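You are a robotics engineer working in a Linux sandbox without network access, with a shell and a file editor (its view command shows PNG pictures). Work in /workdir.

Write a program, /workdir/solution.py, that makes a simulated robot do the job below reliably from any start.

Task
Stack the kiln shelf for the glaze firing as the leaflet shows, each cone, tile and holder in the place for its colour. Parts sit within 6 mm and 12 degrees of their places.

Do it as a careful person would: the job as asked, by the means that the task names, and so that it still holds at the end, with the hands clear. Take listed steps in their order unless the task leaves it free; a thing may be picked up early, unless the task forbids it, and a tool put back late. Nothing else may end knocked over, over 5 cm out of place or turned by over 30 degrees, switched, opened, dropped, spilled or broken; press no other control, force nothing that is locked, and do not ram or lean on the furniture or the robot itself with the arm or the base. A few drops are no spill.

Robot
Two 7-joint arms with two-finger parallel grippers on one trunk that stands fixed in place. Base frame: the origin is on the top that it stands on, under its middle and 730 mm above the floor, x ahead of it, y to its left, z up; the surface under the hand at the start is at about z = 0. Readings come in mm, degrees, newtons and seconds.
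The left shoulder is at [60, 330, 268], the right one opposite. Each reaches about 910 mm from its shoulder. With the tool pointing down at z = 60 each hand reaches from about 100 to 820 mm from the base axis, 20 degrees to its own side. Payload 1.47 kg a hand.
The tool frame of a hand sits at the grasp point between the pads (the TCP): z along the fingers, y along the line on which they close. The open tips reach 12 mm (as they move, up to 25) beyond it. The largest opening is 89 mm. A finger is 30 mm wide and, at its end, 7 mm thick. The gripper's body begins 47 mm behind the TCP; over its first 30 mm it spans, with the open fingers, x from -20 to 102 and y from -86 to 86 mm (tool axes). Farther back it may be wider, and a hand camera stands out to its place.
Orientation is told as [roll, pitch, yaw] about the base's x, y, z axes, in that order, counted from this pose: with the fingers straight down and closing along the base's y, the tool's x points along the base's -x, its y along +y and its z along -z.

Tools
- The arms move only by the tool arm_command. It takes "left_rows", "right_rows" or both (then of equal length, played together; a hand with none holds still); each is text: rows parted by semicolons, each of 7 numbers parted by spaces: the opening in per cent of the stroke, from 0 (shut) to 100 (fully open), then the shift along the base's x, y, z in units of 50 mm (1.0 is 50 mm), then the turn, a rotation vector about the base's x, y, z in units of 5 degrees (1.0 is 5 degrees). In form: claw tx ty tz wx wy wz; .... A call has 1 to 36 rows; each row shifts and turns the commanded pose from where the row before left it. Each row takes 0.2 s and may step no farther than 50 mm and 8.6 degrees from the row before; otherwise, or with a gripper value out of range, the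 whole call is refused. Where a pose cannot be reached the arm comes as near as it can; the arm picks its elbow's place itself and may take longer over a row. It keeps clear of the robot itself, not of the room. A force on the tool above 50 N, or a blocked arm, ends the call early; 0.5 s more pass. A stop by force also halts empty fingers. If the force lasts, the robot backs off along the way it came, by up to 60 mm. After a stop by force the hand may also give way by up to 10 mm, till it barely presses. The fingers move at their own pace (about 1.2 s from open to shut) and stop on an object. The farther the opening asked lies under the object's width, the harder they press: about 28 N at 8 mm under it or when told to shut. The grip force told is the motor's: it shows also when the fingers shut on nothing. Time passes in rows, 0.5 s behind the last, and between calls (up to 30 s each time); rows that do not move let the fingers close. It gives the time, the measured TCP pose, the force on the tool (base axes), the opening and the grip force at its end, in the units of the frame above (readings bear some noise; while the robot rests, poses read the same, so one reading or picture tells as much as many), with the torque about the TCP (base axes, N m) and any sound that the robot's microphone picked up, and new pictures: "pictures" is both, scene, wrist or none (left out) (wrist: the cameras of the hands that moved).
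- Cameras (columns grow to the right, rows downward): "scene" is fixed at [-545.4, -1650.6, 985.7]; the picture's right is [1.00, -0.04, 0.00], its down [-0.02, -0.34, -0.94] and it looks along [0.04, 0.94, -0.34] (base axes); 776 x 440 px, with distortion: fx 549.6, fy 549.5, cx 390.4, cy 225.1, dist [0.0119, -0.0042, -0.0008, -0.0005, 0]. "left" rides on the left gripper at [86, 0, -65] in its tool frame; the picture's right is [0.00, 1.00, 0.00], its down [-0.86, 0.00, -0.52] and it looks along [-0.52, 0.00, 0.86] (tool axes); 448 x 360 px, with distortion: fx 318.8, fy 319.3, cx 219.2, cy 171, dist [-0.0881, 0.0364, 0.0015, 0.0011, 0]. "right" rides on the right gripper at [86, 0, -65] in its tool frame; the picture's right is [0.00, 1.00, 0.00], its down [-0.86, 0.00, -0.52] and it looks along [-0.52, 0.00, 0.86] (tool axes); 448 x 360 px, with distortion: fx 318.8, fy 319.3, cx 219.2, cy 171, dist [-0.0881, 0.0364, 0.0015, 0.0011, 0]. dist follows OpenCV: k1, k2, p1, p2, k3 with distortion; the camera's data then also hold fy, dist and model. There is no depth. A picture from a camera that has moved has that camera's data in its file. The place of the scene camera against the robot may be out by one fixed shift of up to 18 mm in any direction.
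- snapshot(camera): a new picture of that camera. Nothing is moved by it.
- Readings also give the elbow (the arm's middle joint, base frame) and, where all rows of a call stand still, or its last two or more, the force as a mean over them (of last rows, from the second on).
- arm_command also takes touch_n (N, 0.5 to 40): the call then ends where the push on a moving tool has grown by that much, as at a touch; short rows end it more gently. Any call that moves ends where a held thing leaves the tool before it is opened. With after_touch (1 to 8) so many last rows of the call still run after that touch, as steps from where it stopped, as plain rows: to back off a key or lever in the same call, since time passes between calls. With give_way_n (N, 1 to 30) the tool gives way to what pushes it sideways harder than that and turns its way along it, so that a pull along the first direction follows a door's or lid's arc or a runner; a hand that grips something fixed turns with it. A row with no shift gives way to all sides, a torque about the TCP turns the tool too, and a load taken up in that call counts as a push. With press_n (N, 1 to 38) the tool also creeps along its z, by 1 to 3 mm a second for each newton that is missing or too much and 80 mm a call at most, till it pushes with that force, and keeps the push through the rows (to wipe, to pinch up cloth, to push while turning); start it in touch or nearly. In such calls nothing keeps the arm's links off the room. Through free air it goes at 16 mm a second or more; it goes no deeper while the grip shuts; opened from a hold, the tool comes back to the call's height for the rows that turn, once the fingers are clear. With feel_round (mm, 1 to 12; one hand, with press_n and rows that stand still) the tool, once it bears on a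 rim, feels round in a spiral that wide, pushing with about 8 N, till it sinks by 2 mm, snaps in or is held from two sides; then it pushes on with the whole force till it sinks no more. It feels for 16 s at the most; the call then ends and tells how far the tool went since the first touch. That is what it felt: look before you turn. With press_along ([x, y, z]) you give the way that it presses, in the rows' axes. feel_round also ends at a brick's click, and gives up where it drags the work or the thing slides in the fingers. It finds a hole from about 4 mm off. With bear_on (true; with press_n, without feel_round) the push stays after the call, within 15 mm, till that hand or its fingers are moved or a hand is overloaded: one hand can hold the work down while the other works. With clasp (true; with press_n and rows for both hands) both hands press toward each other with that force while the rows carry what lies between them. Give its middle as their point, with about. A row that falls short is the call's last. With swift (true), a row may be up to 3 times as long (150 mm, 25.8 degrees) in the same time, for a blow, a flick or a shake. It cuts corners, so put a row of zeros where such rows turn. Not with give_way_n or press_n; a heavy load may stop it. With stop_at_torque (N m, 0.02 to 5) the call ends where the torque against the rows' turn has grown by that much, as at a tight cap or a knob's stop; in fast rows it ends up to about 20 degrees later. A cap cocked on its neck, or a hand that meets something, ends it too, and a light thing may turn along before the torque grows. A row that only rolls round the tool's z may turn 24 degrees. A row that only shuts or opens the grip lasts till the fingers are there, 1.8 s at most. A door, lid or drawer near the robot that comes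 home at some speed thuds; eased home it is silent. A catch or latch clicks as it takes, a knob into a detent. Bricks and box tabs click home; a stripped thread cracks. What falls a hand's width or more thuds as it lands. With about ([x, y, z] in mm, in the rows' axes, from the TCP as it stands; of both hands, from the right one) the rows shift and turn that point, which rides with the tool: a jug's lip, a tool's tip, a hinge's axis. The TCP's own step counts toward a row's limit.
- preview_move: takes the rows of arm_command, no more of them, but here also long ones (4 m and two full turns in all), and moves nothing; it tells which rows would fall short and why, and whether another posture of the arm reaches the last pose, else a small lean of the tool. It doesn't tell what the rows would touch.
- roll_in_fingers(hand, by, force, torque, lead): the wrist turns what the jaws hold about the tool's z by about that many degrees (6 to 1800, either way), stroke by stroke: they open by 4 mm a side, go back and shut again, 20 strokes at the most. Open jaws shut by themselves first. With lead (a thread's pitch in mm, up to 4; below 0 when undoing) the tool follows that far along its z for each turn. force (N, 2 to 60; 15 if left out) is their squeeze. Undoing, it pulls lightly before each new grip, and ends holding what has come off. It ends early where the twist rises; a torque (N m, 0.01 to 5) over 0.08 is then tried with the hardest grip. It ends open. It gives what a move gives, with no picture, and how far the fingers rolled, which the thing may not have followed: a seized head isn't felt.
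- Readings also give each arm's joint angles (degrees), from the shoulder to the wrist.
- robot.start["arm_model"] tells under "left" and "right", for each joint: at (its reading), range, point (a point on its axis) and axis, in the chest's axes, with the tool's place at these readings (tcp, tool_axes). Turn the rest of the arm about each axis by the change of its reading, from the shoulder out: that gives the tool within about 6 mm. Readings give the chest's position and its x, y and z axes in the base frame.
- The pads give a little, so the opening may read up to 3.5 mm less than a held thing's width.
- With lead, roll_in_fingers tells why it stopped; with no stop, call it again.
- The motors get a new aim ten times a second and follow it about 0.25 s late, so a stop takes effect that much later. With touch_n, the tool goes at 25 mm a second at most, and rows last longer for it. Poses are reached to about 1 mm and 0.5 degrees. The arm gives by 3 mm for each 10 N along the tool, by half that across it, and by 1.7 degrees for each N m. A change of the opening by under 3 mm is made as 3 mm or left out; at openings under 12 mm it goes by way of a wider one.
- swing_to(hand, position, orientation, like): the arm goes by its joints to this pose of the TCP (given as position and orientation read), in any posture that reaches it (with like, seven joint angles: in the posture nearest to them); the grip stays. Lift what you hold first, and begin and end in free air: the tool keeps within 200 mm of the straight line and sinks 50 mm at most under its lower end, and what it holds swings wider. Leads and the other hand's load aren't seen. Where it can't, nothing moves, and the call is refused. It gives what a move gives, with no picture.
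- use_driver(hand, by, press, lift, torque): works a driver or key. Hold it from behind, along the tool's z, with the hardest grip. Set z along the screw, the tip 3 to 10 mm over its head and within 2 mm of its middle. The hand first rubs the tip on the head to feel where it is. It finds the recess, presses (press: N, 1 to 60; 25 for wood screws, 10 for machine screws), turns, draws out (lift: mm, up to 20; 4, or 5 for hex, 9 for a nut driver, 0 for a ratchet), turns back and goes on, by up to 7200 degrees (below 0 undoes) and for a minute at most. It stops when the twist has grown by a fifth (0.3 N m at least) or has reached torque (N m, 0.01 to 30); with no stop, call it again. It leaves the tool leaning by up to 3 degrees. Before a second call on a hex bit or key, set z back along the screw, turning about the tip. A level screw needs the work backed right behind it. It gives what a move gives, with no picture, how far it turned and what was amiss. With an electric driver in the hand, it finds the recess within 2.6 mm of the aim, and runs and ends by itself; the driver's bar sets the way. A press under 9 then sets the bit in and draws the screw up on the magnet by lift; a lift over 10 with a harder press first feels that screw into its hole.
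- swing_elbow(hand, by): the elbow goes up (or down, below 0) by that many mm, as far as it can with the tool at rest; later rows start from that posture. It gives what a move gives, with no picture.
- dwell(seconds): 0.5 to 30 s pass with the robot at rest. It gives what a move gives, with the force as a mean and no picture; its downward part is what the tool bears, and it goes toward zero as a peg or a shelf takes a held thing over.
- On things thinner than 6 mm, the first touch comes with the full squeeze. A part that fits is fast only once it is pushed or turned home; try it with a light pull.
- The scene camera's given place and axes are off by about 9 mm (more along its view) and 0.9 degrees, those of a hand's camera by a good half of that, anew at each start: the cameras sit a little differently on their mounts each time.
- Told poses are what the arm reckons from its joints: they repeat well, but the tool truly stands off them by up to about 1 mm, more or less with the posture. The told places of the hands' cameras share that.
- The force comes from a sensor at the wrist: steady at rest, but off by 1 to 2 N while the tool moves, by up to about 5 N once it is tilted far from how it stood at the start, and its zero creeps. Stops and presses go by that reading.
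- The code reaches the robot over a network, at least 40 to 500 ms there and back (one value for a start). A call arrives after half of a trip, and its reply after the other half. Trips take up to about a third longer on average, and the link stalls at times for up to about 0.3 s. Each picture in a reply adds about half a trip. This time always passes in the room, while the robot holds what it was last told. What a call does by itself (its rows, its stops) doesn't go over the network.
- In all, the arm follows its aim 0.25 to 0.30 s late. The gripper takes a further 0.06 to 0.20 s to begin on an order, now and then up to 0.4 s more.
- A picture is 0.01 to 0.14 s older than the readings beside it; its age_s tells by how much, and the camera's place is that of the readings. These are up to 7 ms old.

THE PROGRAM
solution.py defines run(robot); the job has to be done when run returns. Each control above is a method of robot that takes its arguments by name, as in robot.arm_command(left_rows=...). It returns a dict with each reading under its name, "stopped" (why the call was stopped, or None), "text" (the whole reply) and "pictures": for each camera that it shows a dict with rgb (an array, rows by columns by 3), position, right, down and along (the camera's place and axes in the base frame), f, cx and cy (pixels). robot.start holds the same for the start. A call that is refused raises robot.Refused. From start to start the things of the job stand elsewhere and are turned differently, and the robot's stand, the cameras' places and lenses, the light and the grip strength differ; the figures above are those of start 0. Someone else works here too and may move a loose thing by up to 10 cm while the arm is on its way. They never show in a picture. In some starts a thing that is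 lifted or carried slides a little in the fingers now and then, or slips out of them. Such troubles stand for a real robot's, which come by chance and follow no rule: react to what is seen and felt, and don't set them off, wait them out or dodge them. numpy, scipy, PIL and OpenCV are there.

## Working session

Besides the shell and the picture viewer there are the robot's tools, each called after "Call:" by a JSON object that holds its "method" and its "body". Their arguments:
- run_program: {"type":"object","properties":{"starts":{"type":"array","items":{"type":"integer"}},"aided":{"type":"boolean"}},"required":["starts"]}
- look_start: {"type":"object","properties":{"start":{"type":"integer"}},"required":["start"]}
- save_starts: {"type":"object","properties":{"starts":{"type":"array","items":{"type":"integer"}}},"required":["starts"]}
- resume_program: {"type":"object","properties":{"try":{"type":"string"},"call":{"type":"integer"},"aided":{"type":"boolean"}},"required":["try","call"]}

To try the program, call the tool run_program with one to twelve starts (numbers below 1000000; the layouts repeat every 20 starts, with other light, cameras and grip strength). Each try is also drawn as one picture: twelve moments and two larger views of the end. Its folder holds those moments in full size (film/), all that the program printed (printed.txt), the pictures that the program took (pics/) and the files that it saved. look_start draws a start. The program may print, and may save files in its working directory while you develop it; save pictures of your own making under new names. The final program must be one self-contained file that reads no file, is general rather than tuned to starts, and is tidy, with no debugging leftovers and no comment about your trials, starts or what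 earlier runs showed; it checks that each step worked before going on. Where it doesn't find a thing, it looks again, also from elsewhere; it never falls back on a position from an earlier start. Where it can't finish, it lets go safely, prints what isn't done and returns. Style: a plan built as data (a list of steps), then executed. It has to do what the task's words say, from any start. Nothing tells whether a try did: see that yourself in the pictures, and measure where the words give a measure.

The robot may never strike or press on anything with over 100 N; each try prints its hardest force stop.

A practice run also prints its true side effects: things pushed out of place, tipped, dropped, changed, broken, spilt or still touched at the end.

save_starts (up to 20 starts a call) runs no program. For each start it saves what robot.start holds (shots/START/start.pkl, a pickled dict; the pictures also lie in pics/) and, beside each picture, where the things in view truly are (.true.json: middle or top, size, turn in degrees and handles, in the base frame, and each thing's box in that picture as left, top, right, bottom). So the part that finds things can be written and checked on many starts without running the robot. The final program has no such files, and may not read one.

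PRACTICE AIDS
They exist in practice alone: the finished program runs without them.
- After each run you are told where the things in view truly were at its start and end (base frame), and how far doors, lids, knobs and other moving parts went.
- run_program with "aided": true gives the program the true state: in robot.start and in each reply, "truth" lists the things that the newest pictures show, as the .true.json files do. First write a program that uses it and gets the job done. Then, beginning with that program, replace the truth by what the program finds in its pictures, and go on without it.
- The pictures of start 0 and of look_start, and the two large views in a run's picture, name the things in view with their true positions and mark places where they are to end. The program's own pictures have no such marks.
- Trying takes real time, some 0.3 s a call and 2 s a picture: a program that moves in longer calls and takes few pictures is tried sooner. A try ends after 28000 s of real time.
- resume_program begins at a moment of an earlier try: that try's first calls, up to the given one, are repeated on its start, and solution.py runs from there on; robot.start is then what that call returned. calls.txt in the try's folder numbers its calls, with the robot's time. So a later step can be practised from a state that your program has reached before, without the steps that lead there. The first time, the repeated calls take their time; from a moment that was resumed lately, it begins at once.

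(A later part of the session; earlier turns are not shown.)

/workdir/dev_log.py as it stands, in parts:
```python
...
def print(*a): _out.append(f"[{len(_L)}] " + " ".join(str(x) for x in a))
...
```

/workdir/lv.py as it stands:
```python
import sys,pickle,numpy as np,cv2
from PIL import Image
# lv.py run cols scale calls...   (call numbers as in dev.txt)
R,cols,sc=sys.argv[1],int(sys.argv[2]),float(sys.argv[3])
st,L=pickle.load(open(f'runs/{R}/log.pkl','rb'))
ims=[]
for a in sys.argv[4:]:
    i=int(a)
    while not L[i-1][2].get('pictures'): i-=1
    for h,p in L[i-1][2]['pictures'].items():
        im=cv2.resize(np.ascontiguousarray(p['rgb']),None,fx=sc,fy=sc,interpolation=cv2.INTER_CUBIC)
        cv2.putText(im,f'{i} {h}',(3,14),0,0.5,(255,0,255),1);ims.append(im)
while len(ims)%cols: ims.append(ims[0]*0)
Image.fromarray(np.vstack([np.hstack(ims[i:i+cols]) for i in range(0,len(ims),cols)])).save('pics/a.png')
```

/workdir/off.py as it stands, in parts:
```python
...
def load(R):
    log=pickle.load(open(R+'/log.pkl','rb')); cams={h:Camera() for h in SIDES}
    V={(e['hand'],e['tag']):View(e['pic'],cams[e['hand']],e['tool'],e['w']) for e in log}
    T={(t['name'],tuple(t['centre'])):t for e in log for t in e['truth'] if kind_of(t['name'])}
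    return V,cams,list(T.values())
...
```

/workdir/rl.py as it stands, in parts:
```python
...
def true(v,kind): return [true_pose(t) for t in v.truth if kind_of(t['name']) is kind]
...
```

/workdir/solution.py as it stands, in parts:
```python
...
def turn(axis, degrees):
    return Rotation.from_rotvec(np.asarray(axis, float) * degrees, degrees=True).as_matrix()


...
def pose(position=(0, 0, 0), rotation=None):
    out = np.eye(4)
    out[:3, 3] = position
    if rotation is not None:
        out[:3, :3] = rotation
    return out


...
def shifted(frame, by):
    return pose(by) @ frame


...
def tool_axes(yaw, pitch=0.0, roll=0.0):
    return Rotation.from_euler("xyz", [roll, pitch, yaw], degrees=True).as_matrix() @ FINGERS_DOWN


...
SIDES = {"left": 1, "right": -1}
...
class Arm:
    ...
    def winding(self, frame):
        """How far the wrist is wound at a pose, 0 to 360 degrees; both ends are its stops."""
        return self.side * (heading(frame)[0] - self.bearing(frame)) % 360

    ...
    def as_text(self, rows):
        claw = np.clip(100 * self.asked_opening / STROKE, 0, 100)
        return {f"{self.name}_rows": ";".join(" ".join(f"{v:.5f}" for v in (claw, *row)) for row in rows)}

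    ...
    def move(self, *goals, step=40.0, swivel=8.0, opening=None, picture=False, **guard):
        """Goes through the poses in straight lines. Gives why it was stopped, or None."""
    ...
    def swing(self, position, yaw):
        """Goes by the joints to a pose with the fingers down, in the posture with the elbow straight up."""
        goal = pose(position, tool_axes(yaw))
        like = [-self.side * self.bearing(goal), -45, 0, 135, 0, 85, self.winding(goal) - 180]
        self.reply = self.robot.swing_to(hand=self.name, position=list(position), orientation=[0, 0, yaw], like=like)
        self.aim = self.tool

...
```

View /workdir/start0/pics/000_scene.png

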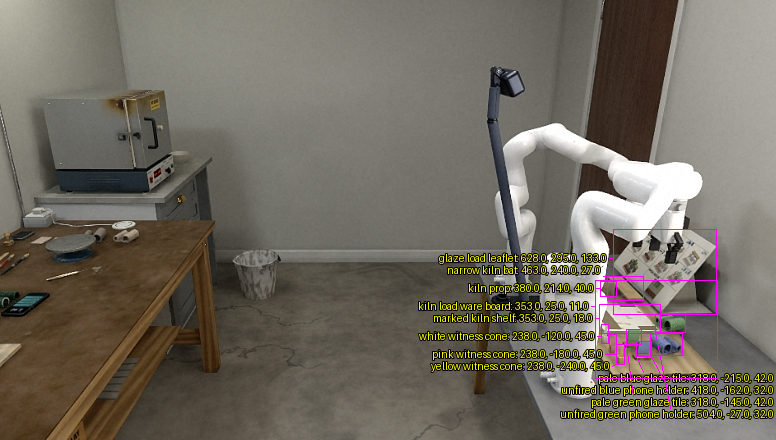

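```bash
cd /workdir && cat leafchk.py; head -60 tab.txt; cat runs/012_start1/dev.txt | cut -c1-170 | head -120; ls pics | head -50
```

```text
import pickle,numpy as np,cv2,json,os
from PIL import Image
def proj(p,P):
    q=(P-p['position'])@np.array([p['right'],p['down'],p['along']]).T
    x,y=q[...,0]/q[...,2],q[...,1]/q[...,2];k1,k2,p1,p2,k3=p['dist'];r=x*x+y*y;g=1+k1*r+k2*r*r
    return p['f']*(x*g+2*p1*x*y+p2*(r+2*x*x))+p['cx'],p['fy']*(y*g+p1*(r+2*y*y)+2*p2*x*y)+p['cy']
ims=[]
for s in sorted(map(int,os.listdir('shots'))):
    d=pickle.load(open(f'shots/{s}/start.pkl','rb'))
    T=json.load(open(f'shots/{s}/pics/000_left.true.json'))['things']
    L=[t for t in T if 'leaf' in t['name']][0]
    c=np.array(L['centre']); up=np.array([.589,0,.808])
    u,v=np.meshgrid(np.linspace(-55,-155,200),np.linspace(-70,-160,180))
    P=c+u[...,None]*np.array([0,1,0])+v[...,None]*up
    x,y=proj(d['pictures']['left'],P)
    im=cv2.remap(d['pictures']['left']['rgb'],x.astype('f4'),y.astype('f4'),cv2.INTER_CUBIC)
    cv2.putText(im,str(s),(3,14),0,0.5,(255,0,0),1); ims.append(im)
    p=d['pictures']; 
    if s>=100: print(s,[ (p[h]['f'],p[h]['cx'],p[h]['cy'],p[h]['dist'][0],p[h]['rgb'].shape) for h in ('left',)],[t['centre'] for t in T if 'holder' in t['name'] or 'shelf' in t['name']])
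Image.fromarray(np.vstack([np.hstack(ims[i:i+8]) for i in range(0,len(ims),8)])).save('pics/m.png')
--- 0 [425.2, 182.5, 256.0] [372.8, -120.4, 328.6] [0.0, 0.1, 268.1] [ -545.4 -1650.6   985.7] 318.8 318.8 (360, 448, 3)
    glaze load leaflet     [628.0, 295.0, 133.0] [420.0, 193.0, 265.0] -90.0 
    kiln load ware board   [353.0, 25.0, 11.0] [640.0, 320.0, 22.0] -90.0 
    kiln prop              [380.0, 214.0, 40.0] [24.0, 56.0, 55.0] -108.0 
    kiln prop              [383.0, 340.0, 40.0] [24.0, 56.0, 55.0] -96.0 
    marked kiln shelf      [353.0, 25.0, 18.0] [190.0, 190.0, 12.0] -90.0 
    narrow kiln bat        [463.0, 240.0, 27.0] [190.0, 58.0, 10.0] -90.0 
    pale blue glaze tile   [318.0, -215.0, 42.0] [6.0, 36.0, 60.0] -90.0 
    pale green glaze tile  [318.0, -145.0, 42.0] [6.0, 36.0, 60.0] -90.0 
    pink witness cone      [238.0, -180.0, 45.0] [15.0, 15.0, 66.0] -90.0 
    unfired blue phone hol [418.0, -162.0, 32.0] [73.0, 60.0, 41.0] 14.0 
    unfired green phone ho [504.0, -27.0, 32.0] [74.0, 60.0, 41.0] 104.0 
    white witness cone     [238.0, -120.0, 45.0] [15.0, 15.0, 66.0] -90.0 
    yellow witness cone    [238.0, -240.0, 45.0] [15.0, 15.0, 66.0] -90.0 
--- 1 [447.8, 117.1, 277.5] [350.8, -171.8, 348.7] [0.0, 0.0, 267.8] [-1911.1  1807.3  1367. ] 318.8 318.8 (360, 448, 3)
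    glaze load leaflet     [628.0, 295.0, 133.0] [420.0, 193.0, 265.0] -90.0 
    kiln load ware board   [353.0, 25.0, 11.0] [640.0, 320.0, 22.0] -90.0 
    kiln prop              [340.0, 168.0, 40.0] [24.0, 56.0, 55.0] -64.0 
    kiln prop              [341.0, 307.0, 40.0] [24.0, 56.0, 55.0] -106.0 
    marked kiln shelf      [353.0, 25.0, 18.0] [190.0, 190.0, 12.0] -90.0 
    narrow kiln bat        [463.0, 240.0, 27.0] [190.0, 58.0, 10.0] -90.0 
    pale blue glaze tile   [318.0, -215.0, 42.0] [6.0, 36.0, 60.0] -90.0 
    pale green glaze tile  [318.0, -145.0, 42.0] [6.0, 36.0, 60.0] -90.0 
    test setter            [204.0, 1.0, 21.0] [170.0, 45.0, 18.0] -81.0 
    unfired blue phone hol [428.0, -136.0, 32.0] [73.0, 60.0, 41.0] -90.0 
    unfired green phone ho [461.0, -231.0, 32.0] [74.0, 60.0, 41.0] -77.0 
--- 2 [386.0, 64.3, 300.8] [355.5, -296.2, 340.7] [-0.0, -0.1, 268.2] [-7.840e+01  4.000e-01  7.644e+02] 318.8 318.8 (360, 448, 3)
    glaze load leaflet     [628.0, 195.0, 133.0] [420.0, 193.0, 265.0] -90.0 
    kiln load ware board   [353.0, -75.0, 11.0] [640.0, 320.0, 22.0] -90.0 
    kiln prop              [378.0, 195.0, 40.0] [24.0, 56.0, 55.0] -139.0 
    kiln prop              [386.0, 80.0, 40.0] [24.0, 56.0, 55.0] -174.0 
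    marked kiln shelf      [353.0, -75.0, 18.0] [190.0, 190.0, 12.0] -90.0 
    narrow kiln bat        [463.0, 140.0, 27.0] [190.0, 58.0, 10.0] -90.0 
    pale blue glaze tile   [318.0, -315.0, 42.0] [6.0, 36.0, 60.0] -90.0 
    pale green glaze tile  [318.0, -245.0, 42.0] [6.0, 36.0, 60.0] -90.0 
    pink witness cone      [238.0, -280.0, 45.0] [15.0, 15.0, 66.0] -90.0 
    test setter            [197.0, 132.0, 21.0] [170.0, 45.0, 18.0] -76.0 
    unfired blue phone hol [492.0, -259.0, 32.0] [73.0, 60.0, 41.0] -103.0 
    unfired green phone ho [526.0, -112.0, 29.0] [74.0, 60.0, 41.0] 100.0 
    white witness cone     [238.0, -220.0, 45.0] [15.0, 15.0, 66.0] -90.0 
    yellow witness cone    [238.0, -340.0, 45.0] [15.0, 15.0, 66.0] -90.0 
--- 3 [377.0, 105.0, 312.2] [407.6, -220.1, 310.1] [0.2, -0.2, 268.0] [-82.1  14.1 762.4] 318.8 318.8 (360, 448, 3)
    glaze load leaflet     [579.0, 217.0, 133.0] [420.0, 193.0, 265.0] -90.0 
    kiln load ware board   [303.0, -25.0, 11.0] [640.0, 320.0, 22.0] -90.0 
    kiln prop              [290.0, 273.0, 40.0] [24.0, 56.0, 55.0] 68.0 
    kiln prop              [302.0, 173.0, 40.0] [24.0, 56.0, 55.0] 41.0 
    marked kiln shelf      [303.0, -25.0, 18.0] [190.0, 190.0, 12.0] -90.0 
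    narrow kiln bat        [413.0, 190.0, 27.0] [190.0, 58.0, 10.0] -90.0 
    pale blue glaze tile   [268.0, -265.0, 42.0] [6.0, 36.0, 60.0] -90.0 
    pale green glaze tile  [268.0, -195.0, 42.0] [6.0, 36.0, 60.0] -90.0 
    pink witness cone      [188.0, -230.0, 45.0] [15.0, 15.0, 66.0] -90.0 
    test setter            [145.0, 188.0, 21.0] [170.0, 45.0, 18.0] -134.0 
    unfired blue phone hol [378.0, -186.0, 32.0] [73.0, 60.0, 41.0] -90.0 
    unfired green phone ho [474.0, -86.0, 30.0] [74.0, 60.0, 41.0] 95.0 
    white witness cone     [188.0, -170.0, 45.0] [15.0, 15.0, 66.0] -90.0 
    yellow witness cone    [188.0, -290.0, 45.0] [15.0, 15.0, 66.0] -90.0 
--- 4 [404.8, 345.3, 272.1] [387.7, -55.3, 329.8] [-0.0, 0.0, 268.2] [-1817.1  -964.5   797.8] 318.8 318.8 (360, 448, 3)
    glaze load leaflet     [628.0, 395.0, 133.0] [420.0, 193.0, 265.0] -90.0 
    kiln load ware board   [353.0, 125.0, 11.0] [640.0, 320.0, 22.0] -90.0 
    kiln prop              [347.0, 397.0, 40.0] [24.0, 56.0, 55.0] 163.0 
[17] search blue holder 0.71 (array([ 427.2, -135.2,   12. ]), 0, 0)
[17] search green holder 0.84 (array([ 460.4, -230.2,   12. ]), 14, 0)
[17] search setter 0.67 (array([202.6,   1.2,  12. ]), 10, 0)
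[17] search bat 0.7 (array([462. , 240.3,  22. ]), 0, 0)
[17] search prop 0.8 (array([340.2, 307. ,  12. ]), 164, 0)
[17] search prop 0.55 (array([339.1, 168.3,  12. ]), 26, 0)
[17] search blue tile 0.79 (array([ 317.4, -214.4,   12. ]), 1, 0)
[17] search green tile 0.75 (array([ 317.4, -144.7,   12. ]), -180, 0)
[17] search pink cone 0.75 (array([ 237. , -179.8,   12. ]), 0, 0)
[17] search yellow cone 0.77 (array([ 237.2, -239.6,   12. ]), 3, 0)
[17] search white cone 0.69 (array([ 237.2, -119.8,   12. ]), 0, 0)
[18] GRIP prop left w 56 yaw 74 lean 0 z 42.7 open 76.0 76.0 cost 0.7
[20]   confirm prop True 0.74 err [-1.1 -0.4 -0.5] -0.1 tilt 0.0/0
[24]   load 0.78 w 56.0 [-0.42  0.96  0.01] [-0.  -0.1  0. ] err [-0.9  0.  -0.7] -0.2 tilt 0.2/0
[25]   load 0.77 w 56.0 [-0.5   0.87  0.13] [ 0.  -0.2 -0. ] err [-1.3  0.   0.1] 0.4 tilt 0.1/0
[30]   confirm prop True 0.72 err [-1.  -0.2 -0.5] 0.3 tilt 0.0/0
[31] GRIP prop left w 56 yaw 116 lean 0 z 42.7 open 76.0 76.0 cost 0.0
[32]   confirm prop True 0.71 err [-0.8 -0.  -0.5] 0.8 tilt 0.0/0
[36]   load 0.73 w 56.0 [-0.07  0.22 -0.02] [-0.  -0.4 -0. ] err [-0.7 -0.1 -0.2] -0.2 tilt 0.3/0
[37]   load 0.79 w 56.0 [-0.21  0.38  0.15] [-0.  -0.2 -0. ] err [-0.8  1.2 -0.4] -0.1 tilt 0.5/0
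[42]   confirm prop True 0.71 err [-0.4 -0.3 -0.5] -0.3 tilt 0.0/0
[44] GRIP blue holder left w 60 yaw 90 lean 0 z 23.4 open 80.0 80.0 cost 1.8
[45]   confirm blue holder True 0.71 err [-0.4  0.4  0.2] -0.3 tilt 0.0/0
[49]   load 0.0 w 59.6 [-0.12  1.14  0.49] [0.  0.7 0. ] err [-1.1  0.1 -0. ] -0.3 tilt 0.5/0
[50]   load 0.0 w 59.6 [0.57 1.98 0.52] [ 0.1  2.  -0. ] err [-2.1 -0.8  0.3] -0.7 tilt 1.2/1
[55]   confirm blue holder True 0.72 err [-1.3  0.1  0.2] 0.0 tilt 0.0/0
[56] GRIP bat left w 58 yaw -90 lean 0 z 17.3 open 78.0 78.0 cost 0.0
[57]   confirm bat True 0.77 err [-0.9  0.5 -0. ] 0.0 tilt 0.0/0
[61]   load 0.7 w 58.0 [ 0.89 -0.05  0.82] [-0.  -0.9 -0.1] err [-0.7  0.3  0. ] 0.1 tilt 1.1/0
[62]   load 0.66 w 58.0 [0.89 0.59 0.99] [-0.  -1.2 -0. ] err [-0.4  0.5 -0. ] -0.1 tilt 0.5/1
[67]   confirm bat True 0.6 err [-1.3 -1.8 -0. ] -0.3 tilt 0.0/0
[70] GRIP green holder left w 60 yaw 104 lean 0 z 23.4 open 80.0 80.0 cost 3.4
[71]   confirm green holder True 0.78 err [0.2 0.3 0.1] -0.6 tilt 0.0/0
[75]   load 0.0 w 59.6 [0.49 0.76 0.22] [ 0.  -0.5 -0.1] err [-0.2 -0.6 -1. ] -0.2 tilt 0.2/0
[76]   load 0.0 w 59.6 [0.89 1.42 0.24] [ 0.1  2.2 -0.1] err [-2.  -0.   0.3] -0.7 tilt 3.1/1
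[81]   confirm green holder True 0.75 err [-0.5 -0.4  0.1] -1.0 tilt 0.0/0
[83] GRIP setter left w 45 yaw 100 lean 0 z 25.9 open 65.0 65.0 cost 0.0
[84]   confirm setter True 0.91 err [-0.7  0.4  0. ] 0.4 tilt 0.0/0
[88]   load 0.94 w 44.8 [0.73 0.22 0.04] [ 0.  -0.1 -0.1] err [-0.8  0.5 -0.5] 0.4 tilt 0.2/0
[89]   load 0.94 w 44.8 [0.74 0.42 0.19] [ 0.  -0.1 -0.1] err [-0.6  0.   0.2] 0.3 tilt 0.3/0
[94]   confirm setter True 0.9 err [-0.6  0.3 -0. ] 0.2 tilt 0.0/0
[96] GRIP yellow cone left w 15 yaw 93 lean 0 z 37.1 open 35.0 35.0 cost 1.9
[97]   confirm yellow cone True 0.75 err [-0.4  0.5  0. ] 0.8 tilt 0.0/0
[101]   load 0.79 w 14.8 [-1.15  0.69 -0.52] [ 0.   0.6 -0. ] err [-0.   1.6 -0.1] -0.3 tilt 0.6/0
[102]   load 0.83 w 14.8 [-0.81  0.73 -0.52] [-0.   0.6 -0. ] err [-1.1  1.  -0.6] 0.1 tilt 0.2/1
[102]    off [ 0.39 -0.63  5.16] [-0.1  0.1 -0.1] 23.29
[103]   load 0.8 w 14.8 [-1.14  0.76 -0.55] [-0.1  0.6 -0. ] err [-0.7  1.6 -0.1] 0.2 tilt 0.2/1
[103]    off [-0.07 -0.16 -0.42] [-0.1  0.2  0.1] 23.3
[104]    short 0.28 stopped in row 12 (left hand): the force on the tool changed by as much as was asked; the commanded pose now lies on the row's line, as far along as t
[107]   confirm yellow cone True 0.8 err [-1.2  1.  -0.7] 0.8 tilt 0.0/0
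[109] GRIP pink cone left w 15 yaw 90 lean 0 z 37.1 open 35.0 35.0 cost 1.0
[110]   confirm pink cone True 0.8 err [-0.6  0.8  0. ] 1.2 tilt 0.0/0
[114]   load 0.83 w 14.8 [-0.24  0.54 -0.18] [ 0.   0.5 -0. ] err [ 0.   0.8 -0.1] 0.1 tilt 0.5/0
[115]   load 0.56 w 14.8 [-0.5   0.55 -0.21] [ 0.1  0.8 -0. ] err [-0.8  1.5 -0.2] 0.0 tilt 0.3/1
[115]    off [-0.98  1.22  4.65] [-0.2  0.1 -0.1] 23.19
[116]   load 0.47 w 14.8 [-0.35  0.52 -0.23] [ 0.1  0.9 -0. ] err [-0.9  1.6  0.2] 0.1 tilt 0.4/1
[116]    off [-0.37  0.12  0.02] [-0.3  0.1 -0.1] 23.14
[117]    short 0.82 stopped in row 12 (left hand): the force on the tool changed by as much as was asked; the commanded pose now lies on the row's line, as far along as t
[120]   confirm pink cone True 0.83 err [-0.8  1.2 -0.9] 1.7 tilt 0.0/0
[122] GRIP white cone left w 15 yaw 90 lean 0 z 37.1 open 35.0 35.0 cost 0.1
[123]   confirm white cone True 0.82 err [-0.6  0.3  0. ] -0.1 tilt 0.0/0
[127]   load 0.86 w 14.8 [-0.19  0.31 -0.8 ] [ 0.   0.9 -0. ] err [-0.6  1.  -0.2] -0.2 tilt 0.6/0
[128]   load 0.82 w 14.8 [-0.06  0.69 -0.8 ] [ 0.  1. -0.] err [-1.   1.2  0. ] 0.1 tilt 0.3/1
[128]    off [-0.32  0.15  4.91] [ 0.1 -0.2 -0.1] 23.11
[129]   load 0.8 w 14.8 [-0.36  0.64 -0.82] [-0.1  0.9 -0. ] err [-0.9  1.4 -0.3] 0.1 tilt 0.4/1
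[129]    off [-0.34  0.06 -0.34] [ 0.3 -0.1 -0. ] 23.09
[130]    short 0.76 stopped in row 12 (left hand): the force on the tool changed by as much as was asked; the commanded pose now lies on the row's line, as far along as t
[133]   confirm white cone True 0.79 err [-0.5  0.8 -0.9] 0.7 tilt 0.0/0
[136] GRIP blue tile left w 6 yaw 1 lean 0 z 60.8 open 26.0 20.0 cost 2.0
[137]   confirm blue tile True 0.85 err [-0.7  0.5  0. ] -0.4 tilt 0.0/0
[141]   load 0.49 w 6.0 [-0.81  0.65  0.03] [-0.   0.5  0. ] err [-0.4  1.2  0.3] -0.3 tilt 0.5/0
[143]   load 0.53 w 6.0 [-0.96 -0.13  0.02] [-0.  0. -0.] err [-0.3  0.2 -0.6] 0.3 tilt 0.6/0
[143]    off [1.2  0.84 5.55] [-0.1  0.6  0.1] 22.88
[144]   load 0.51 w 6.0 [-1.09 -0.28  0.  ] [-0.   0.  -0.1] err [-0.8  0.8 -0.7] 0.5 tilt 0.2/0
[144]    off [0.97 0.67 0.69] [0.1 0.2 0.3] 22.64
[145]   load 0.51 w 6.0 [-0.97 -0.25  0.01] [ 0.  -0.  -0.1] err [-0.7  0.2 -0.6] 0.5 tilt 0.3/0
[145]    off [0.26 0.05 0.06] [0.1 0.2 0.2] 22.36
[146]    short -0.54 stopped in row 13 (left hand): the force on the tool changed by as much as was asked; the commanded pose now lies on the row's line, as far along as 
[149]   confirm blue tile True 0.83 err [-0.1 -0.3  0.4] 0.4 tilt 0.0/0
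[152] GRIP green tile left w 6 yaw -180 lean 0 z 60.8 open 26.0 14.0 cost 1.0
[153]   confirm green tile True 0.85 err [-0.1  0.3  0. ] -0.0 tilt 0.0/0
[157]   load 0.43 w 6.0 [-0.75 -0.45  0.12] [-0. -0. -0.] err [ 0.4  0.5 -0.2] -0.3 tilt 0.1/0
[158]   load 0.57 w 6.0 [-0.65  0.61  0.16] [-0.   1.7  0. ] err [-1.1  0.2  0.1] 0.3 tilt 2.0/0
[158]    off [-4.04  0.01  5.41] [0.3 1.9 0. ] 22.7
[159]   load 0.62 w 6.0 [0.12 0.49 0.17] [ 0.   0.5 -0. ] err [-0.4  0.7 -0.1] 0.3 tilt 1.2/2
[159]    off [-0.66 -0.39 -0.02] [ 0.4 -1.1  0.1] 22.89
[160]   load 0.6 w 6.0 [-0.22  0.64  0.14] [ 0.   0.4 -0. ] err [-0.2  0.5 -0.2] 0.3 tilt 0.2/1
[160]    off [-1.23 -0.61 -0.28] [0.2 0.  0. ] 23.07
[162]    short 9.12 stopped in row 5 (left hand): the force on the tool changed by as much as was asked; the commanded pose now lies on the row's line, as far along as th
[163]   load 0.61 w 6.0 [0.03 1.04 0.17] [ 0.1  0.4 -0. ] err [-0.7  1.1 -0.3] 0.3 tilt 0.2/1
[163]    off [-0.54  0.53  0.61] [ 0.1 -0.1  0.1] 23.05
[164]   load 0.56 w 6.0 [0.31 0.77 0.17] [ 0.1  0.4 -0.1] err [-1.5  1.2  0.3] 0.4 tilt 0.4/0
[164]    off [-0.26 -0.38  0.18] [-0.1  0.4  0.1] 23.08
[165]    short -0.92 stopped in row 14 (left hand): the force on the tool changed by as much as was asked; the commanded pose now lies on the row's line, as far along as 
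[168]   confirm green tile True 0.86 err [-1.9  0.2  1.1] -0.2 tilt 0.0/0
[169] cpu 26 calls 169
a.png
b.png
m.png
m2.png
```

View /workdir/runs/012_start1/film.png

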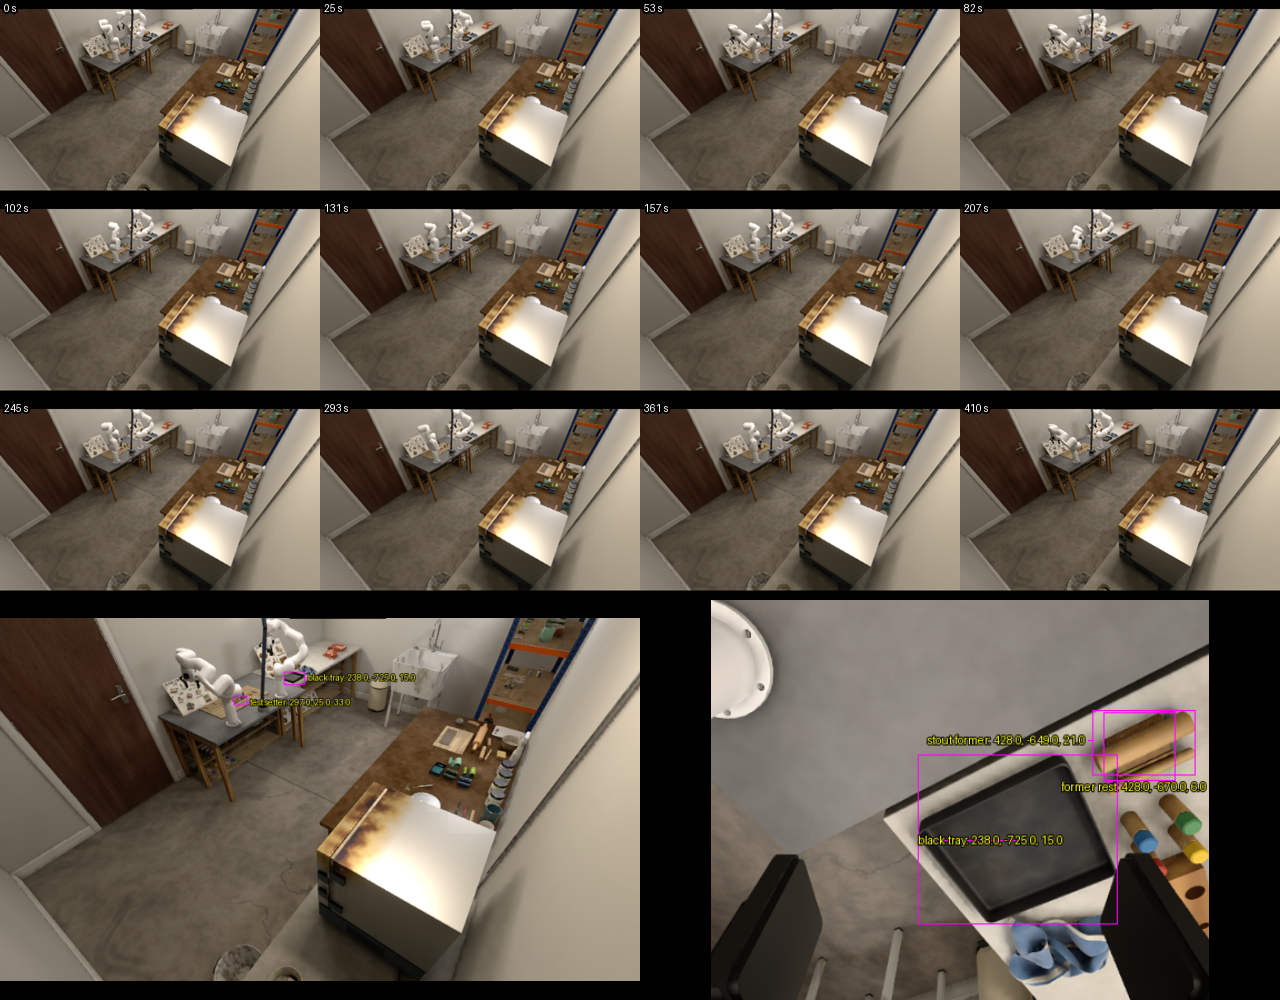

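```bash
cd /workdir && python lv.py 012_start1 3 1 1 7 8 15 16 168; cp pics/a.png pics/b.png; python lv.py 013_start3 3 1 1 7 8 15 16 17; python - <<'E'
import pickle,numpy as np
st,L=pickle.load(open('/workdir/runs/012_start1/log.pkl','rb'))
print(st['arm_model'])
print([k for k in st])
for n,k,r in L:
    if n=='preview_move': print(r); break
for n,k,r in L:
    if n=='swing_to': print(k, r['text']); break
E
```

```text
{'left': {'at': [40.89, -6.94, -11.49, 116.24, -1.43, 70.54, -150.02], 'range': [[-175.0, 175.0], [-116.0, 118.0], [-175.0, 175.0], [-3.0, 181.0], [-175.0, 175.0], [-95.0, 178.0], [-175.0, 175.0]], 'point': [[60.0, 330.0, 0.0], [60.0, 330.0, 0.0], [33.2, 353.2, 290.9], [78.7, 327.6, 297.1], [381.8, 155.1, 256.2], [381.8, 155.1, 256.2], [447.7, 117.1, 159.3]], 'axis': [[0.0, 0.0, -1.0], [0.6546, 0.756, 0.0], [0.0913, -0.0791, -0.9927], [0.492, 0.8703, -0.0241], [-0.817, 0.471, 0.3327], [0.4993, 0.8664, -0.0006], [-0.0002, 0.0008, 1.0]], 'slides': [False, False, False, False, False, False, False], 'tcp': [447.7, 117.0, 9.5], 'tool_axes': [[-1.0, -0.0005, -0.0002], [-0.0005, 1.0, -0.0008], [0.0002, -0.0008, -1.0]]}, 'right': {'at': [62.6, -32.12, -24.65, 123.37, -12.86, 86.49, -138.03], 'range': [[-175.0, 175.0], [-116.0, 118.0], [-175.0, 175.0], [-3.0, 181.0], [-175.0, 175.0], [-95.0, 178.0], [-175.0, 175.0]], 'point': [[60.0, -330.0, 0.0], [60.0, -330.0, 0.0], [-11.7, -468.3, 248.2], [26.3, -442.5, 273.6], [294.7, -222.6, 327.7], [294.7, -222.6, 327.7], [351.0, -171.6, 230.6]], 'axis': [[0.0, 0.0, 1.0], [-0.8878, 0.4602, 0.0], [-0.2447, -0.472, 0.847], [-0.6444, 0.7318, 0.2217], [0.7396, 0.6701, -0.0623], [-0.6714, 0.7411, -0.0005], [-0.0005, -0.001, -1.0]], 'slides': [False, False, False, False, False, False, False], 'tcp': [350.9, -171.8, 80.8], 'tool_axes':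 [[-1.0, -0.0037, 0.0005], [-0.0037, 1.0, -0.001], [-0.0005, -0.001, -1.0]]}}
['stopped', 'text', 'time_s', 'left_position', 'left_orientation', 'left_contact_force', 'left_torque', 'left_gripper_width', 'left_grasp_force', 'left_joint angles', 'left_elbow', 'right_position', 'right_orientation', 'right_contact_force', 'right_torque', 'right_gripper_width', 'right_grasp_force', 'right_joint angles', 'right_elbow', 'chest position', 'chest axes', 'truth', 'pictures', 'arm_model']
{'stopped': None, 'text': 'every row is in reach', 'every row is in reach': '', 'truth': [{'name': 'kiln prop', 'centre': [340.0, 168.0, 40.0], 'size': [24.0, 56.0, 55.0], 'yaw': -64.0, 'tilt': 0, 'foot_top_z': [12.0, 67.0]}, {'name': 'kiln prop', 'centre': [341.0, 307.0, 40.0], 'size': [24.0, 56.0, 55.0], 'yaw': -106.0, 'tilt': 0, 'foot_top_z': [12.0, 67.0]}, {'name': 'narrow kiln bat', 'centre': [463.0, 240.0, 27.0], 'size': [190.0, 58.0, 10.0], 'yaw': -90.0, 'tilt': 0, 'foot_top_z': [22.0, 32.0]}, {'name': 'test setter', 'centre': [204.0, 1.0, 21.0], 'size': [170.0, 45.0, 18.0], 'yaw': -81.0, 'tilt': 0, 'foot_top_z': [12.0, 30.0]}, {'name': 'pink witness cone', 'centre': [238.0, -180.0, 45.0], 'size': [15.0, 15.0, 66.0], 'yaw': -90.0, 'tilt': 0, 'foot_top_z': [12.0, 78.0]}, {'name': 'yellow witness cone', 'centre': [238.0, -240.0, 45.0], 'size': [15.0, 15.0, 66.0], 'yaw': -90.0, 'tilt': 0, 'foot_top_z': [12.0, 78.0]}, {'name': 'white witness cone', 'centre': [238.0, -120.0, 45.0], 'size': [15.0, 15.0, 66.0], 'yaw': -90.0, 'tilt': 0, 'foot_top_z': [12.0, 78.0]}, {'name': 'pale blue glaze tile', 'centre': [318.0, -215.0, 42.0], 'size': [6.0, 36.0, 60.0], 'yaw': -90.0, 'tilt': 0, 'foot_top_z': [12.0, 72.0]}, {'name': 'unfired blue phone holder', 'centre': [428.0, -136.0, 32.0], 'size': [73.0, 60.0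, 41.0], 'yaw': -90.0, 'tilt': 0, 'foot_top_z': [12.0, 53.0]}, {'name': 'pale green glaze tile', 'centre': [318.0, -145.0, 42.0], 'size': [6.0, 36.0, 60.0], 'yaw': -90.0, 'tilt': 0, 'foot_top_z': [12.0, 72.0]}, {'name': 'unfired green phone holder', 'centre': [461.0, -231.0, 32.0], 'size': [74.0, 60.0, 41.0], 'yaw': -77.0, 'tilt': 0, 'foot_top_z': [12.0, 53.0]}, {'name': 'marked kiln shelf', 'centre': [353.0, 25.0, 18.0], 'size': [190.0, 190.0, 12.0], 'yaw': -90.0, 'tilt': 0, 'foot_top_z': [12.0, 24.0]}, {'name': 'kiln load ware board', 'centre': [353.0, 25.0, 11.0], 'size': [640.0, 320.0, 22.0], 'yaw': -90.0, 'tilt': 0, 'foot_top_z': [0.0, 22.0]}], 'pictures': {}}
```

View /workdir/pics/b.png

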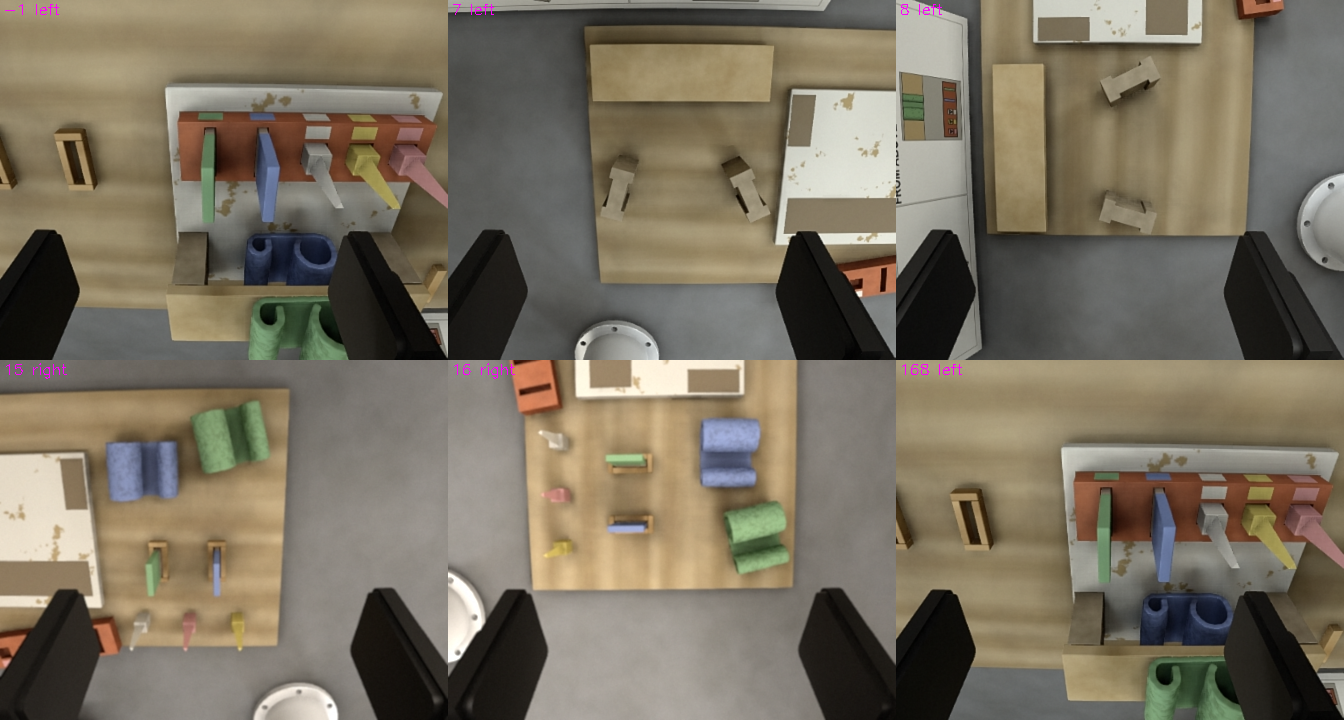

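```bash
cd /workdir && cat src/[a-f]_*.py > solution.py && cat >> solution.py <<'E'

def run(robot):
    L, R = arms = [Arm(robot, n) for n in SIDES]
    out = []
    def park(a, p, yaw):
        a.move(shifted(a.aim, max(0, 260 - a.aim[2, 3]) * Z))
        try: a.swing(p, yaw)
        except robot.Refused as e: out.append(f'refused {p} {e}')
        out.append(f'park {a.name} {p} {a.joints}')
    def test(a, P):
        for yaw in (0, 90, 180, 270):
            line = []
            for lx, ly in ((0, 0), (15, 0), (30, 0), (45, 0), (0, 20), (0, 40), (0, -20), (0, -40)):
                # top of the tool leans toward +x (lx), +y (ly)
                axes = turn(Y, lx) @ turn(X, -ly) @ tool_axes(yaw)
                t = pose(np.array(P) - 18 * axes[:, 2], axes)
                if abs(a.winding(t) - 180) > 165: line.append('w'); continue
                rows = a.rows([shifted(t, 200 * Z), t], 160, 60)
                tx = robot.preview_move(**a.as_text(rows))['text']
                line.append('OK' if 'fall short' not in tx else 'arm' if 'other arm' in tx else 'body' if 'body' in tx else 'lim')
                if (lx, ly) == (0, 0) and yaw == 180: out.append('    ' + tx[:400])
            out.append(f'  {a.name} {P} yaw {yaw}: {line}')
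    park(L, (300, 450, 330), 150); park(R, (300, -450, 330), -150)
    for P in ((188, -290, 30), (188, -340, 30)):
        test(L, P); test(R, P)
    for p, yaw in (((160, -620, 330), 110), ((-60, -600, 330), 70), ((400, -330, 400), 180)):
        park(R, p, yaw)
        for P in ((188, -290, 30), (188, -340, 30)):
            test(L, P)
    open('dev.txt', 'w').write("\n".join(out))
E
python - <<'E'
import json,os
for s in range(20):
    T=json.load(open(f'/workdir/shots/{s}/pics/000_left.true.json'))['things']+json.load(open(f'/workdir/shots/{s}/pics/000_right.true.json'))['things']
    print(s,[t['centre'][:2] for t in T if 'marked' in t['name']][:1],[(t['centre'],t['yaw']) for t in T if 'setter' in t['name']][:1])
E
```

```text
0 [[353.0, 25.0]] []
1 [[353.0, 25.0]] [([204.0, 1.0, 21.0], -81.0)]
2 [[353.0, -75.0]] [([197.0, 132.0, 21.0], -76.0)]
3 [[303.0, -25.0]] [([145.0, 188.0, 21.0], -134.0)]
4 [[353.0, 125.0]] [([207.0, 234.0, 21.0], -88.0)]
5 [[303.0, -25.0]] [([203.0, 193.0, 21.0], -90.0)]
6 [[353.0, 25.0]] [([226.0, 222.0, 21.0], 21.0)]
7 [[353.0, 25.0]] []
8 [[303.0, -25.0]] [([169.0, 136.0, 21.0], -5.0)]
9 [[353.0, 25.0]] [([196.0, 195.0, 21.0], -154.0)]
10 [[353.0, 25.0]] [([220.0, 211.0, 21.0], -47.0)]
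11 [[353.0, -25.0]] [([253.0, 193.0, 21.0], -90.0)]
12 [[353.0, 75.0]] [([218.0, 287.0, 21.0], 136.0)]
13 [[353.0, 125.0]] [([199.0, 345.0, 21.0], -55.0)]
14 [[353.0, 25.0]] [([221.0, 223.0, 21.0], -26.0)]
15 [[303.0, -75.0]] [([144.0, 83.0, 21.0], -102.0)]
16 [[353.0, -25.0]] [([253.0, 193.0, 21.0], -90.0)]
17 [[353.0, 25.0]] [([253.0, 243.0, 21.0], -90.0)]
18 [[353.0, 25.0]] [([200.0, 161.0, 21.0], -92.0)]
19 [[303.0, 25.0]] [([161.0, 208.0, 21.0], 27.0)]
```

Call:
{"method": "run_program", "body": {"starts": [3], "aided": true}}

```text
start 3: the program ran to its end; ended at 48 s after 256 calls; force stops 0; side effects: none; picture: runs/014_start3/film.png
truly, at the start (base frame, mm): kiln prop middle [302.0, 173.0, 40.0], turned 41.0 degrees; kiln prop middle [290.0, 273.0, 40.0], turned 68.0 degrees; narrow kiln bat middle [413.0, 190.0, 27.0], turned -90.0 degrees; test setter middle [145.0, 188.0, 21.0], turned -134.0 degrees; pink witness cone middle [188.0, -230.0, 45.0], turned -90.0 degrees; yellow witness cone middle [188.0, -290.0, 45.0], turned -90.0 degrees; white witness cone middle [188.0, -170.0, 45.0], turned -90.0 degrees; pale blue glaze tile middle [268.0, -265.0, 42.0], turned -90.0 degrees; unfired blue phone holder middle [378.0, -186.0, 32.0], turned -90.0 degrees; pale green glaze tile middle [268.0, -195.0, 42.0], turned -90.0 degrees; unfired green phone holder middle [474.0, -86.0, 30.0], turned 95.0 degrees; glaze load leaflet middle [579.0, 217.0, 133.0], turned -90.0 degrees; marked kiln shelf middle [303.0, -25.0, 18.0], turned -90.0 degrees; kiln load ware board middle [303.0, -25.0, 11.0], turned -90.0 degrees
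truly, at the end (base frame, mm): kiln prop middle [302.0, 173.0, 40.0], turned 41.0 degrees; kiln prop middle [290.0, 273.0, 40.0], turned 68.0 degrees; narrow kiln bat middle [413.0, 190.0, 27.0], turned -90.0 degrees; test setter middle [145.0, 188.0, 21.0], turned -134.0 degrees; pink witness cone middle [188.0, -230.0, 45.0], turned -90.0 degrees; yellow witness cone middle [188.0, -290.0, 45.0], turned -90.0 degrees; white witness cone middle [188.0, -170.0, 45.0], turned -90.0 degrees; pale blue glaze tile middle [268.0, -265.0, 42.0], turned -90.0 degrees; unfired blue phone holder middle [378.0, -186.0, 32.0], turned -90.0 degrees; pale green glaze tile middle [268.0, -195.0, 42.0], turned -90.0 degrees; unfired green phone holder middle [474.0, -86.0, 30.0], turned 95.0 degrees; glaze load leaflet middle [579.0, 217.0, 133.0], turned -90.0 degrees
```

```bash
cd /workdir && cat runs/014_start3/dev.txt
```

```text
park left (300, 450, 330) [-25.1, -41.7, -1.1, 135.4, -0.6, 86.1, -55.7]
park right (300, -450, 330) [-24.8, -41.3, -1.1, 135.1, -0.8, 86.3, -55.7]
  left (188, -290, 30) yaw 0: ['arm', 'arm', 'OK', 'OK', 'arm', 'arm', 'arm', 'lim']
  left (188, -290, 30) yaw 90: ['arm', 'arm', 'OK', 'OK', 'arm', 'arm', 'arm', 'lim']
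    left hand would fall short: row 6, 7 (row 6: the arm would meet the other arm; short by 70.0 mm and 0.0 degrees; no clear posture reaches the last pose from here; it does with the tool turned by [-15.0, 0.0, 0.0] degrees about the base axes)
  left (188, -290, 30) yaw 180: ['arm', 'OK', 'OK', 'OK', 'arm', 'arm', 'lim', 'lim']
  left (188, -290, 30) yaw 270: ['w', 'w', 'w', 'w', 'w', 'w', 'w', 'w']
  right (188, -290, 30) yaw 0: ['body', 'body', 'OK', 'OK', 'body', 'OK', 'w', 'w']
  right (188, -290, 30) yaw 90: ['body', 'OK', 'OK', 'OK', 'body', 'OK', 'body', 'body']
    right hand would fall short: row 4 (row 4: joint 2, 4 at its end (1 is at the shoulder); short by 59.0 mm and 0.0 degrees; another posture of the arm reaches the last pose)
  right (188, -290, 30) yaw 180: ['lim', 'OK', 'OK', 'OK', 'OK', 'OK', 'body', 'OK']
  right (188, -290, 30) yaw 270: ['body', 'OK', 'OK', 'OK', 'body', 'OK', 'body', 'body']
  left (188, -340, 30) yaw 0: ['arm', 'lim', 'lim', 'lim', 'arm', 'arm', 'lim', 'lim']
  left (188, -340, 30) yaw 90: ['arm', 'arm', 'lim', 'lim', 'arm', 'arm', 'arm', 'lim']
    left hand would fall short: row 7, 8 (row 7: joint 4 at its end (1 is at the shoulder); short by 38.0 mm and 0.0 degrees; no clear posture reaches the last pose from here; it does with the tool turned by [-11.0, 11.0, 0.0] degrees about the base axes)
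  left (188, -340, 30) yaw 180: ['lim', 'lim', 'lim', 'lim', 'arm', 'arm', 'lim', 'lim']
  left (188, -340, 30) yaw 270: ['w', 'w', 'w', 'w', 'w', 'w', 'w', 'w']
  right (188, -340, 30) yaw 0: ['w', 'w', 'w', 'w', 'w', 'w', 'w', 'w']
  right (188, -340, 30) yaw 90: ['body', 'body', 'OK', 'OK', 'body', 'body', 'body', 'body']
    right hand would fall short: row 4 (row 4: the arm would meet the robot's body; short by 93.0 mm and 0.0 degrees; no clear posture reaches the last pose from here; it does with the tool turned by [15.0, 0.0, 0.0] degrees about the base axes)
  right (188, -340, 30) yaw 180: ['body', 'OK', 'OK', 'OK', 'lim', 'OK', 'lim', 'OK']
  right (188, -340, 30) yaw 270: ['body', 'body', 'OK', 'OK', 'body', 'body', 'body', 'body']
park right (160, -620, 330) [-60.1, -33.9, -8.1, 130.4, -4.4, 83.4, 3.8]
  left (188, -290, 30) yaw 0: ['arm', 'arm', 'arm', 'arm', 'arm', 'arm', 'arm', 'arm']
  left (188, -290, 30) yaw 90: ['arm', 'arm', 'arm', 'arm', 'arm', 'arm', 'arm', 'arm']
    left hand would fall short: row 5, 6, 7 (row 5: the arm would meet the other arm; short by 84.0 mm and 3.0 degrees; no clear posture reaches the last pose from here; it does with the tool turned by [-11.0, 11.0, 0.0] degrees about the base axes)
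  left (188, -290, 30) yaw 180: ['arm', 'arm', 'arm', 'OK', 'body', 'arm', 'arm', 'arm']
  left (188, -290, 30) yaw 270: ['w', 'w', 'w', 'w', 'w', 'w', 'w', 'w']
  left (188, -340, 30) yaw 0: ['arm', 'arm', 'arm', 'lim', 'arm', 'arm', 'arm', 'arm']
  left (188, -340, 30) yaw 90: ['arm', 'arm', 'arm', 'arm', 'arm', 'arm', 'arm', 'arm']
    left hand would fall short: row 6, 7, 8 (row 6: the arm would meet the other arm; short by 127.0 mm and 4.0 degrees; no clear posture reaches the last pose from here; it does with the tool turned by [-21.0, 21.0, 0.0] degrees about the base axes)
  left (188, -340, 30) yaw 180: ['arm', 'arm', 'lim', 'lim', 'body', 'arm', 'arm', 'arm']
  left (188, -340, 30) yaw 270: ['w', 'w', 'w', 'w', 'w', 'w', 'w', 'w']
park right (-60, -600, 330) [-110.4, -35.9, -2.6, 132.0, -1.5, 84.0, -2.2]
  left (188, -290, 30) yaw 0: ['arm', 'arm', 'arm', 'arm', 'arm', 'arm', 'arm', 'arm']
  left (188, -290, 30) yaw 90: ['arm', 'arm', 'arm', 'arm', 'arm', 'arm', 'arm', 'arm']
    left hand would fall short: row 5, 6, 7 (row 5: the arm would meet the robot's body; short by 153.0 mm and 6.0 degrees; no clear posture reaches the last pose from here; it does with the tool turned by [-11.0, 11.0, 0.0] degrees about the base axes)
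  left (188, -290, 30) yaw 180: ['body', 'arm', 'arm', 'arm', 'body', 'arm', 'body', 'body']
  left (188, -290, 30) yaw 270: ['w', 'w', 'w', 'w', 'w', 'w', 'w', 'w']
  left (188, -340, 30) yaw 0: ['arm', 'arm', 'arm', 'arm', 'arm', 'arm', 'arm', 'arm']
  left (188, -340, 30) yaw 90: ['arm', 'arm', 'arm', 'arm', 'arm', 'arm', 'arm', 'arm']
    left hand would fall short: row 5, 6, 7, 8 (row 5: the arm would meet the robot's body; short by 68.0 mm and 3.0 degrees; no clear posture reaches the last pose from here; it does with the tool turned by [-11.0, 11.0, 0.0] degrees about the base axes)
  left (188, -340, 30) yaw 180: ['body', 'arm', 'arm', 'lim', 'arm', 'arm', 'body', 'body']
  left (188, -340, 30) yaw 270: ['w', 'w', 'w', 'w', 'w', 'w', 'w', 'w']
park right (400, -330, 400) [0.0, -24.6, 0.0, 112.3, 0.0, 92.4, 0.2]
  left (188, -290, 30) yaw 0: ['arm', 'arm', 'arm', 'arm', 'arm', 'arm', 'lim', 'lim']
  left (188, -290, 30) yaw 90: ['arm', 'OK', 'arm', 'arm', 'arm', 'arm', 'lim', 'lim']
    every row is in reach
  left (188, -290, 30) yaw 180: ['OK', 'OK', 'arm', 'arm', 'OK', 'OK', 'lim', 'lim']
  left (188, -290, 30) yaw 270: ['w', 'w', 'w', 'w', 'w', 'w', 'w', 'w']
  left (188, -340, 30) yaw 0: ['arm', 'lim', 'arm', 'arm', 'arm', 'arm', 'lim', 'lim']
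  left (188, -340, 30) yaw 90: ['arm', 'lim', 'arm', 'arm', 'arm', 'arm', 'lim', 'lim']
    every row is in reach
  left (188, -340, 30) yaw 180: ['OK', 'lim', 'arm', 'arm', 'OK', 'OK', 'lim', 'lim']
  left (188, -340, 30) yaw 270: ['w', 'w', 'w', 'w', 'w', 'w', 'w', 'w']
```

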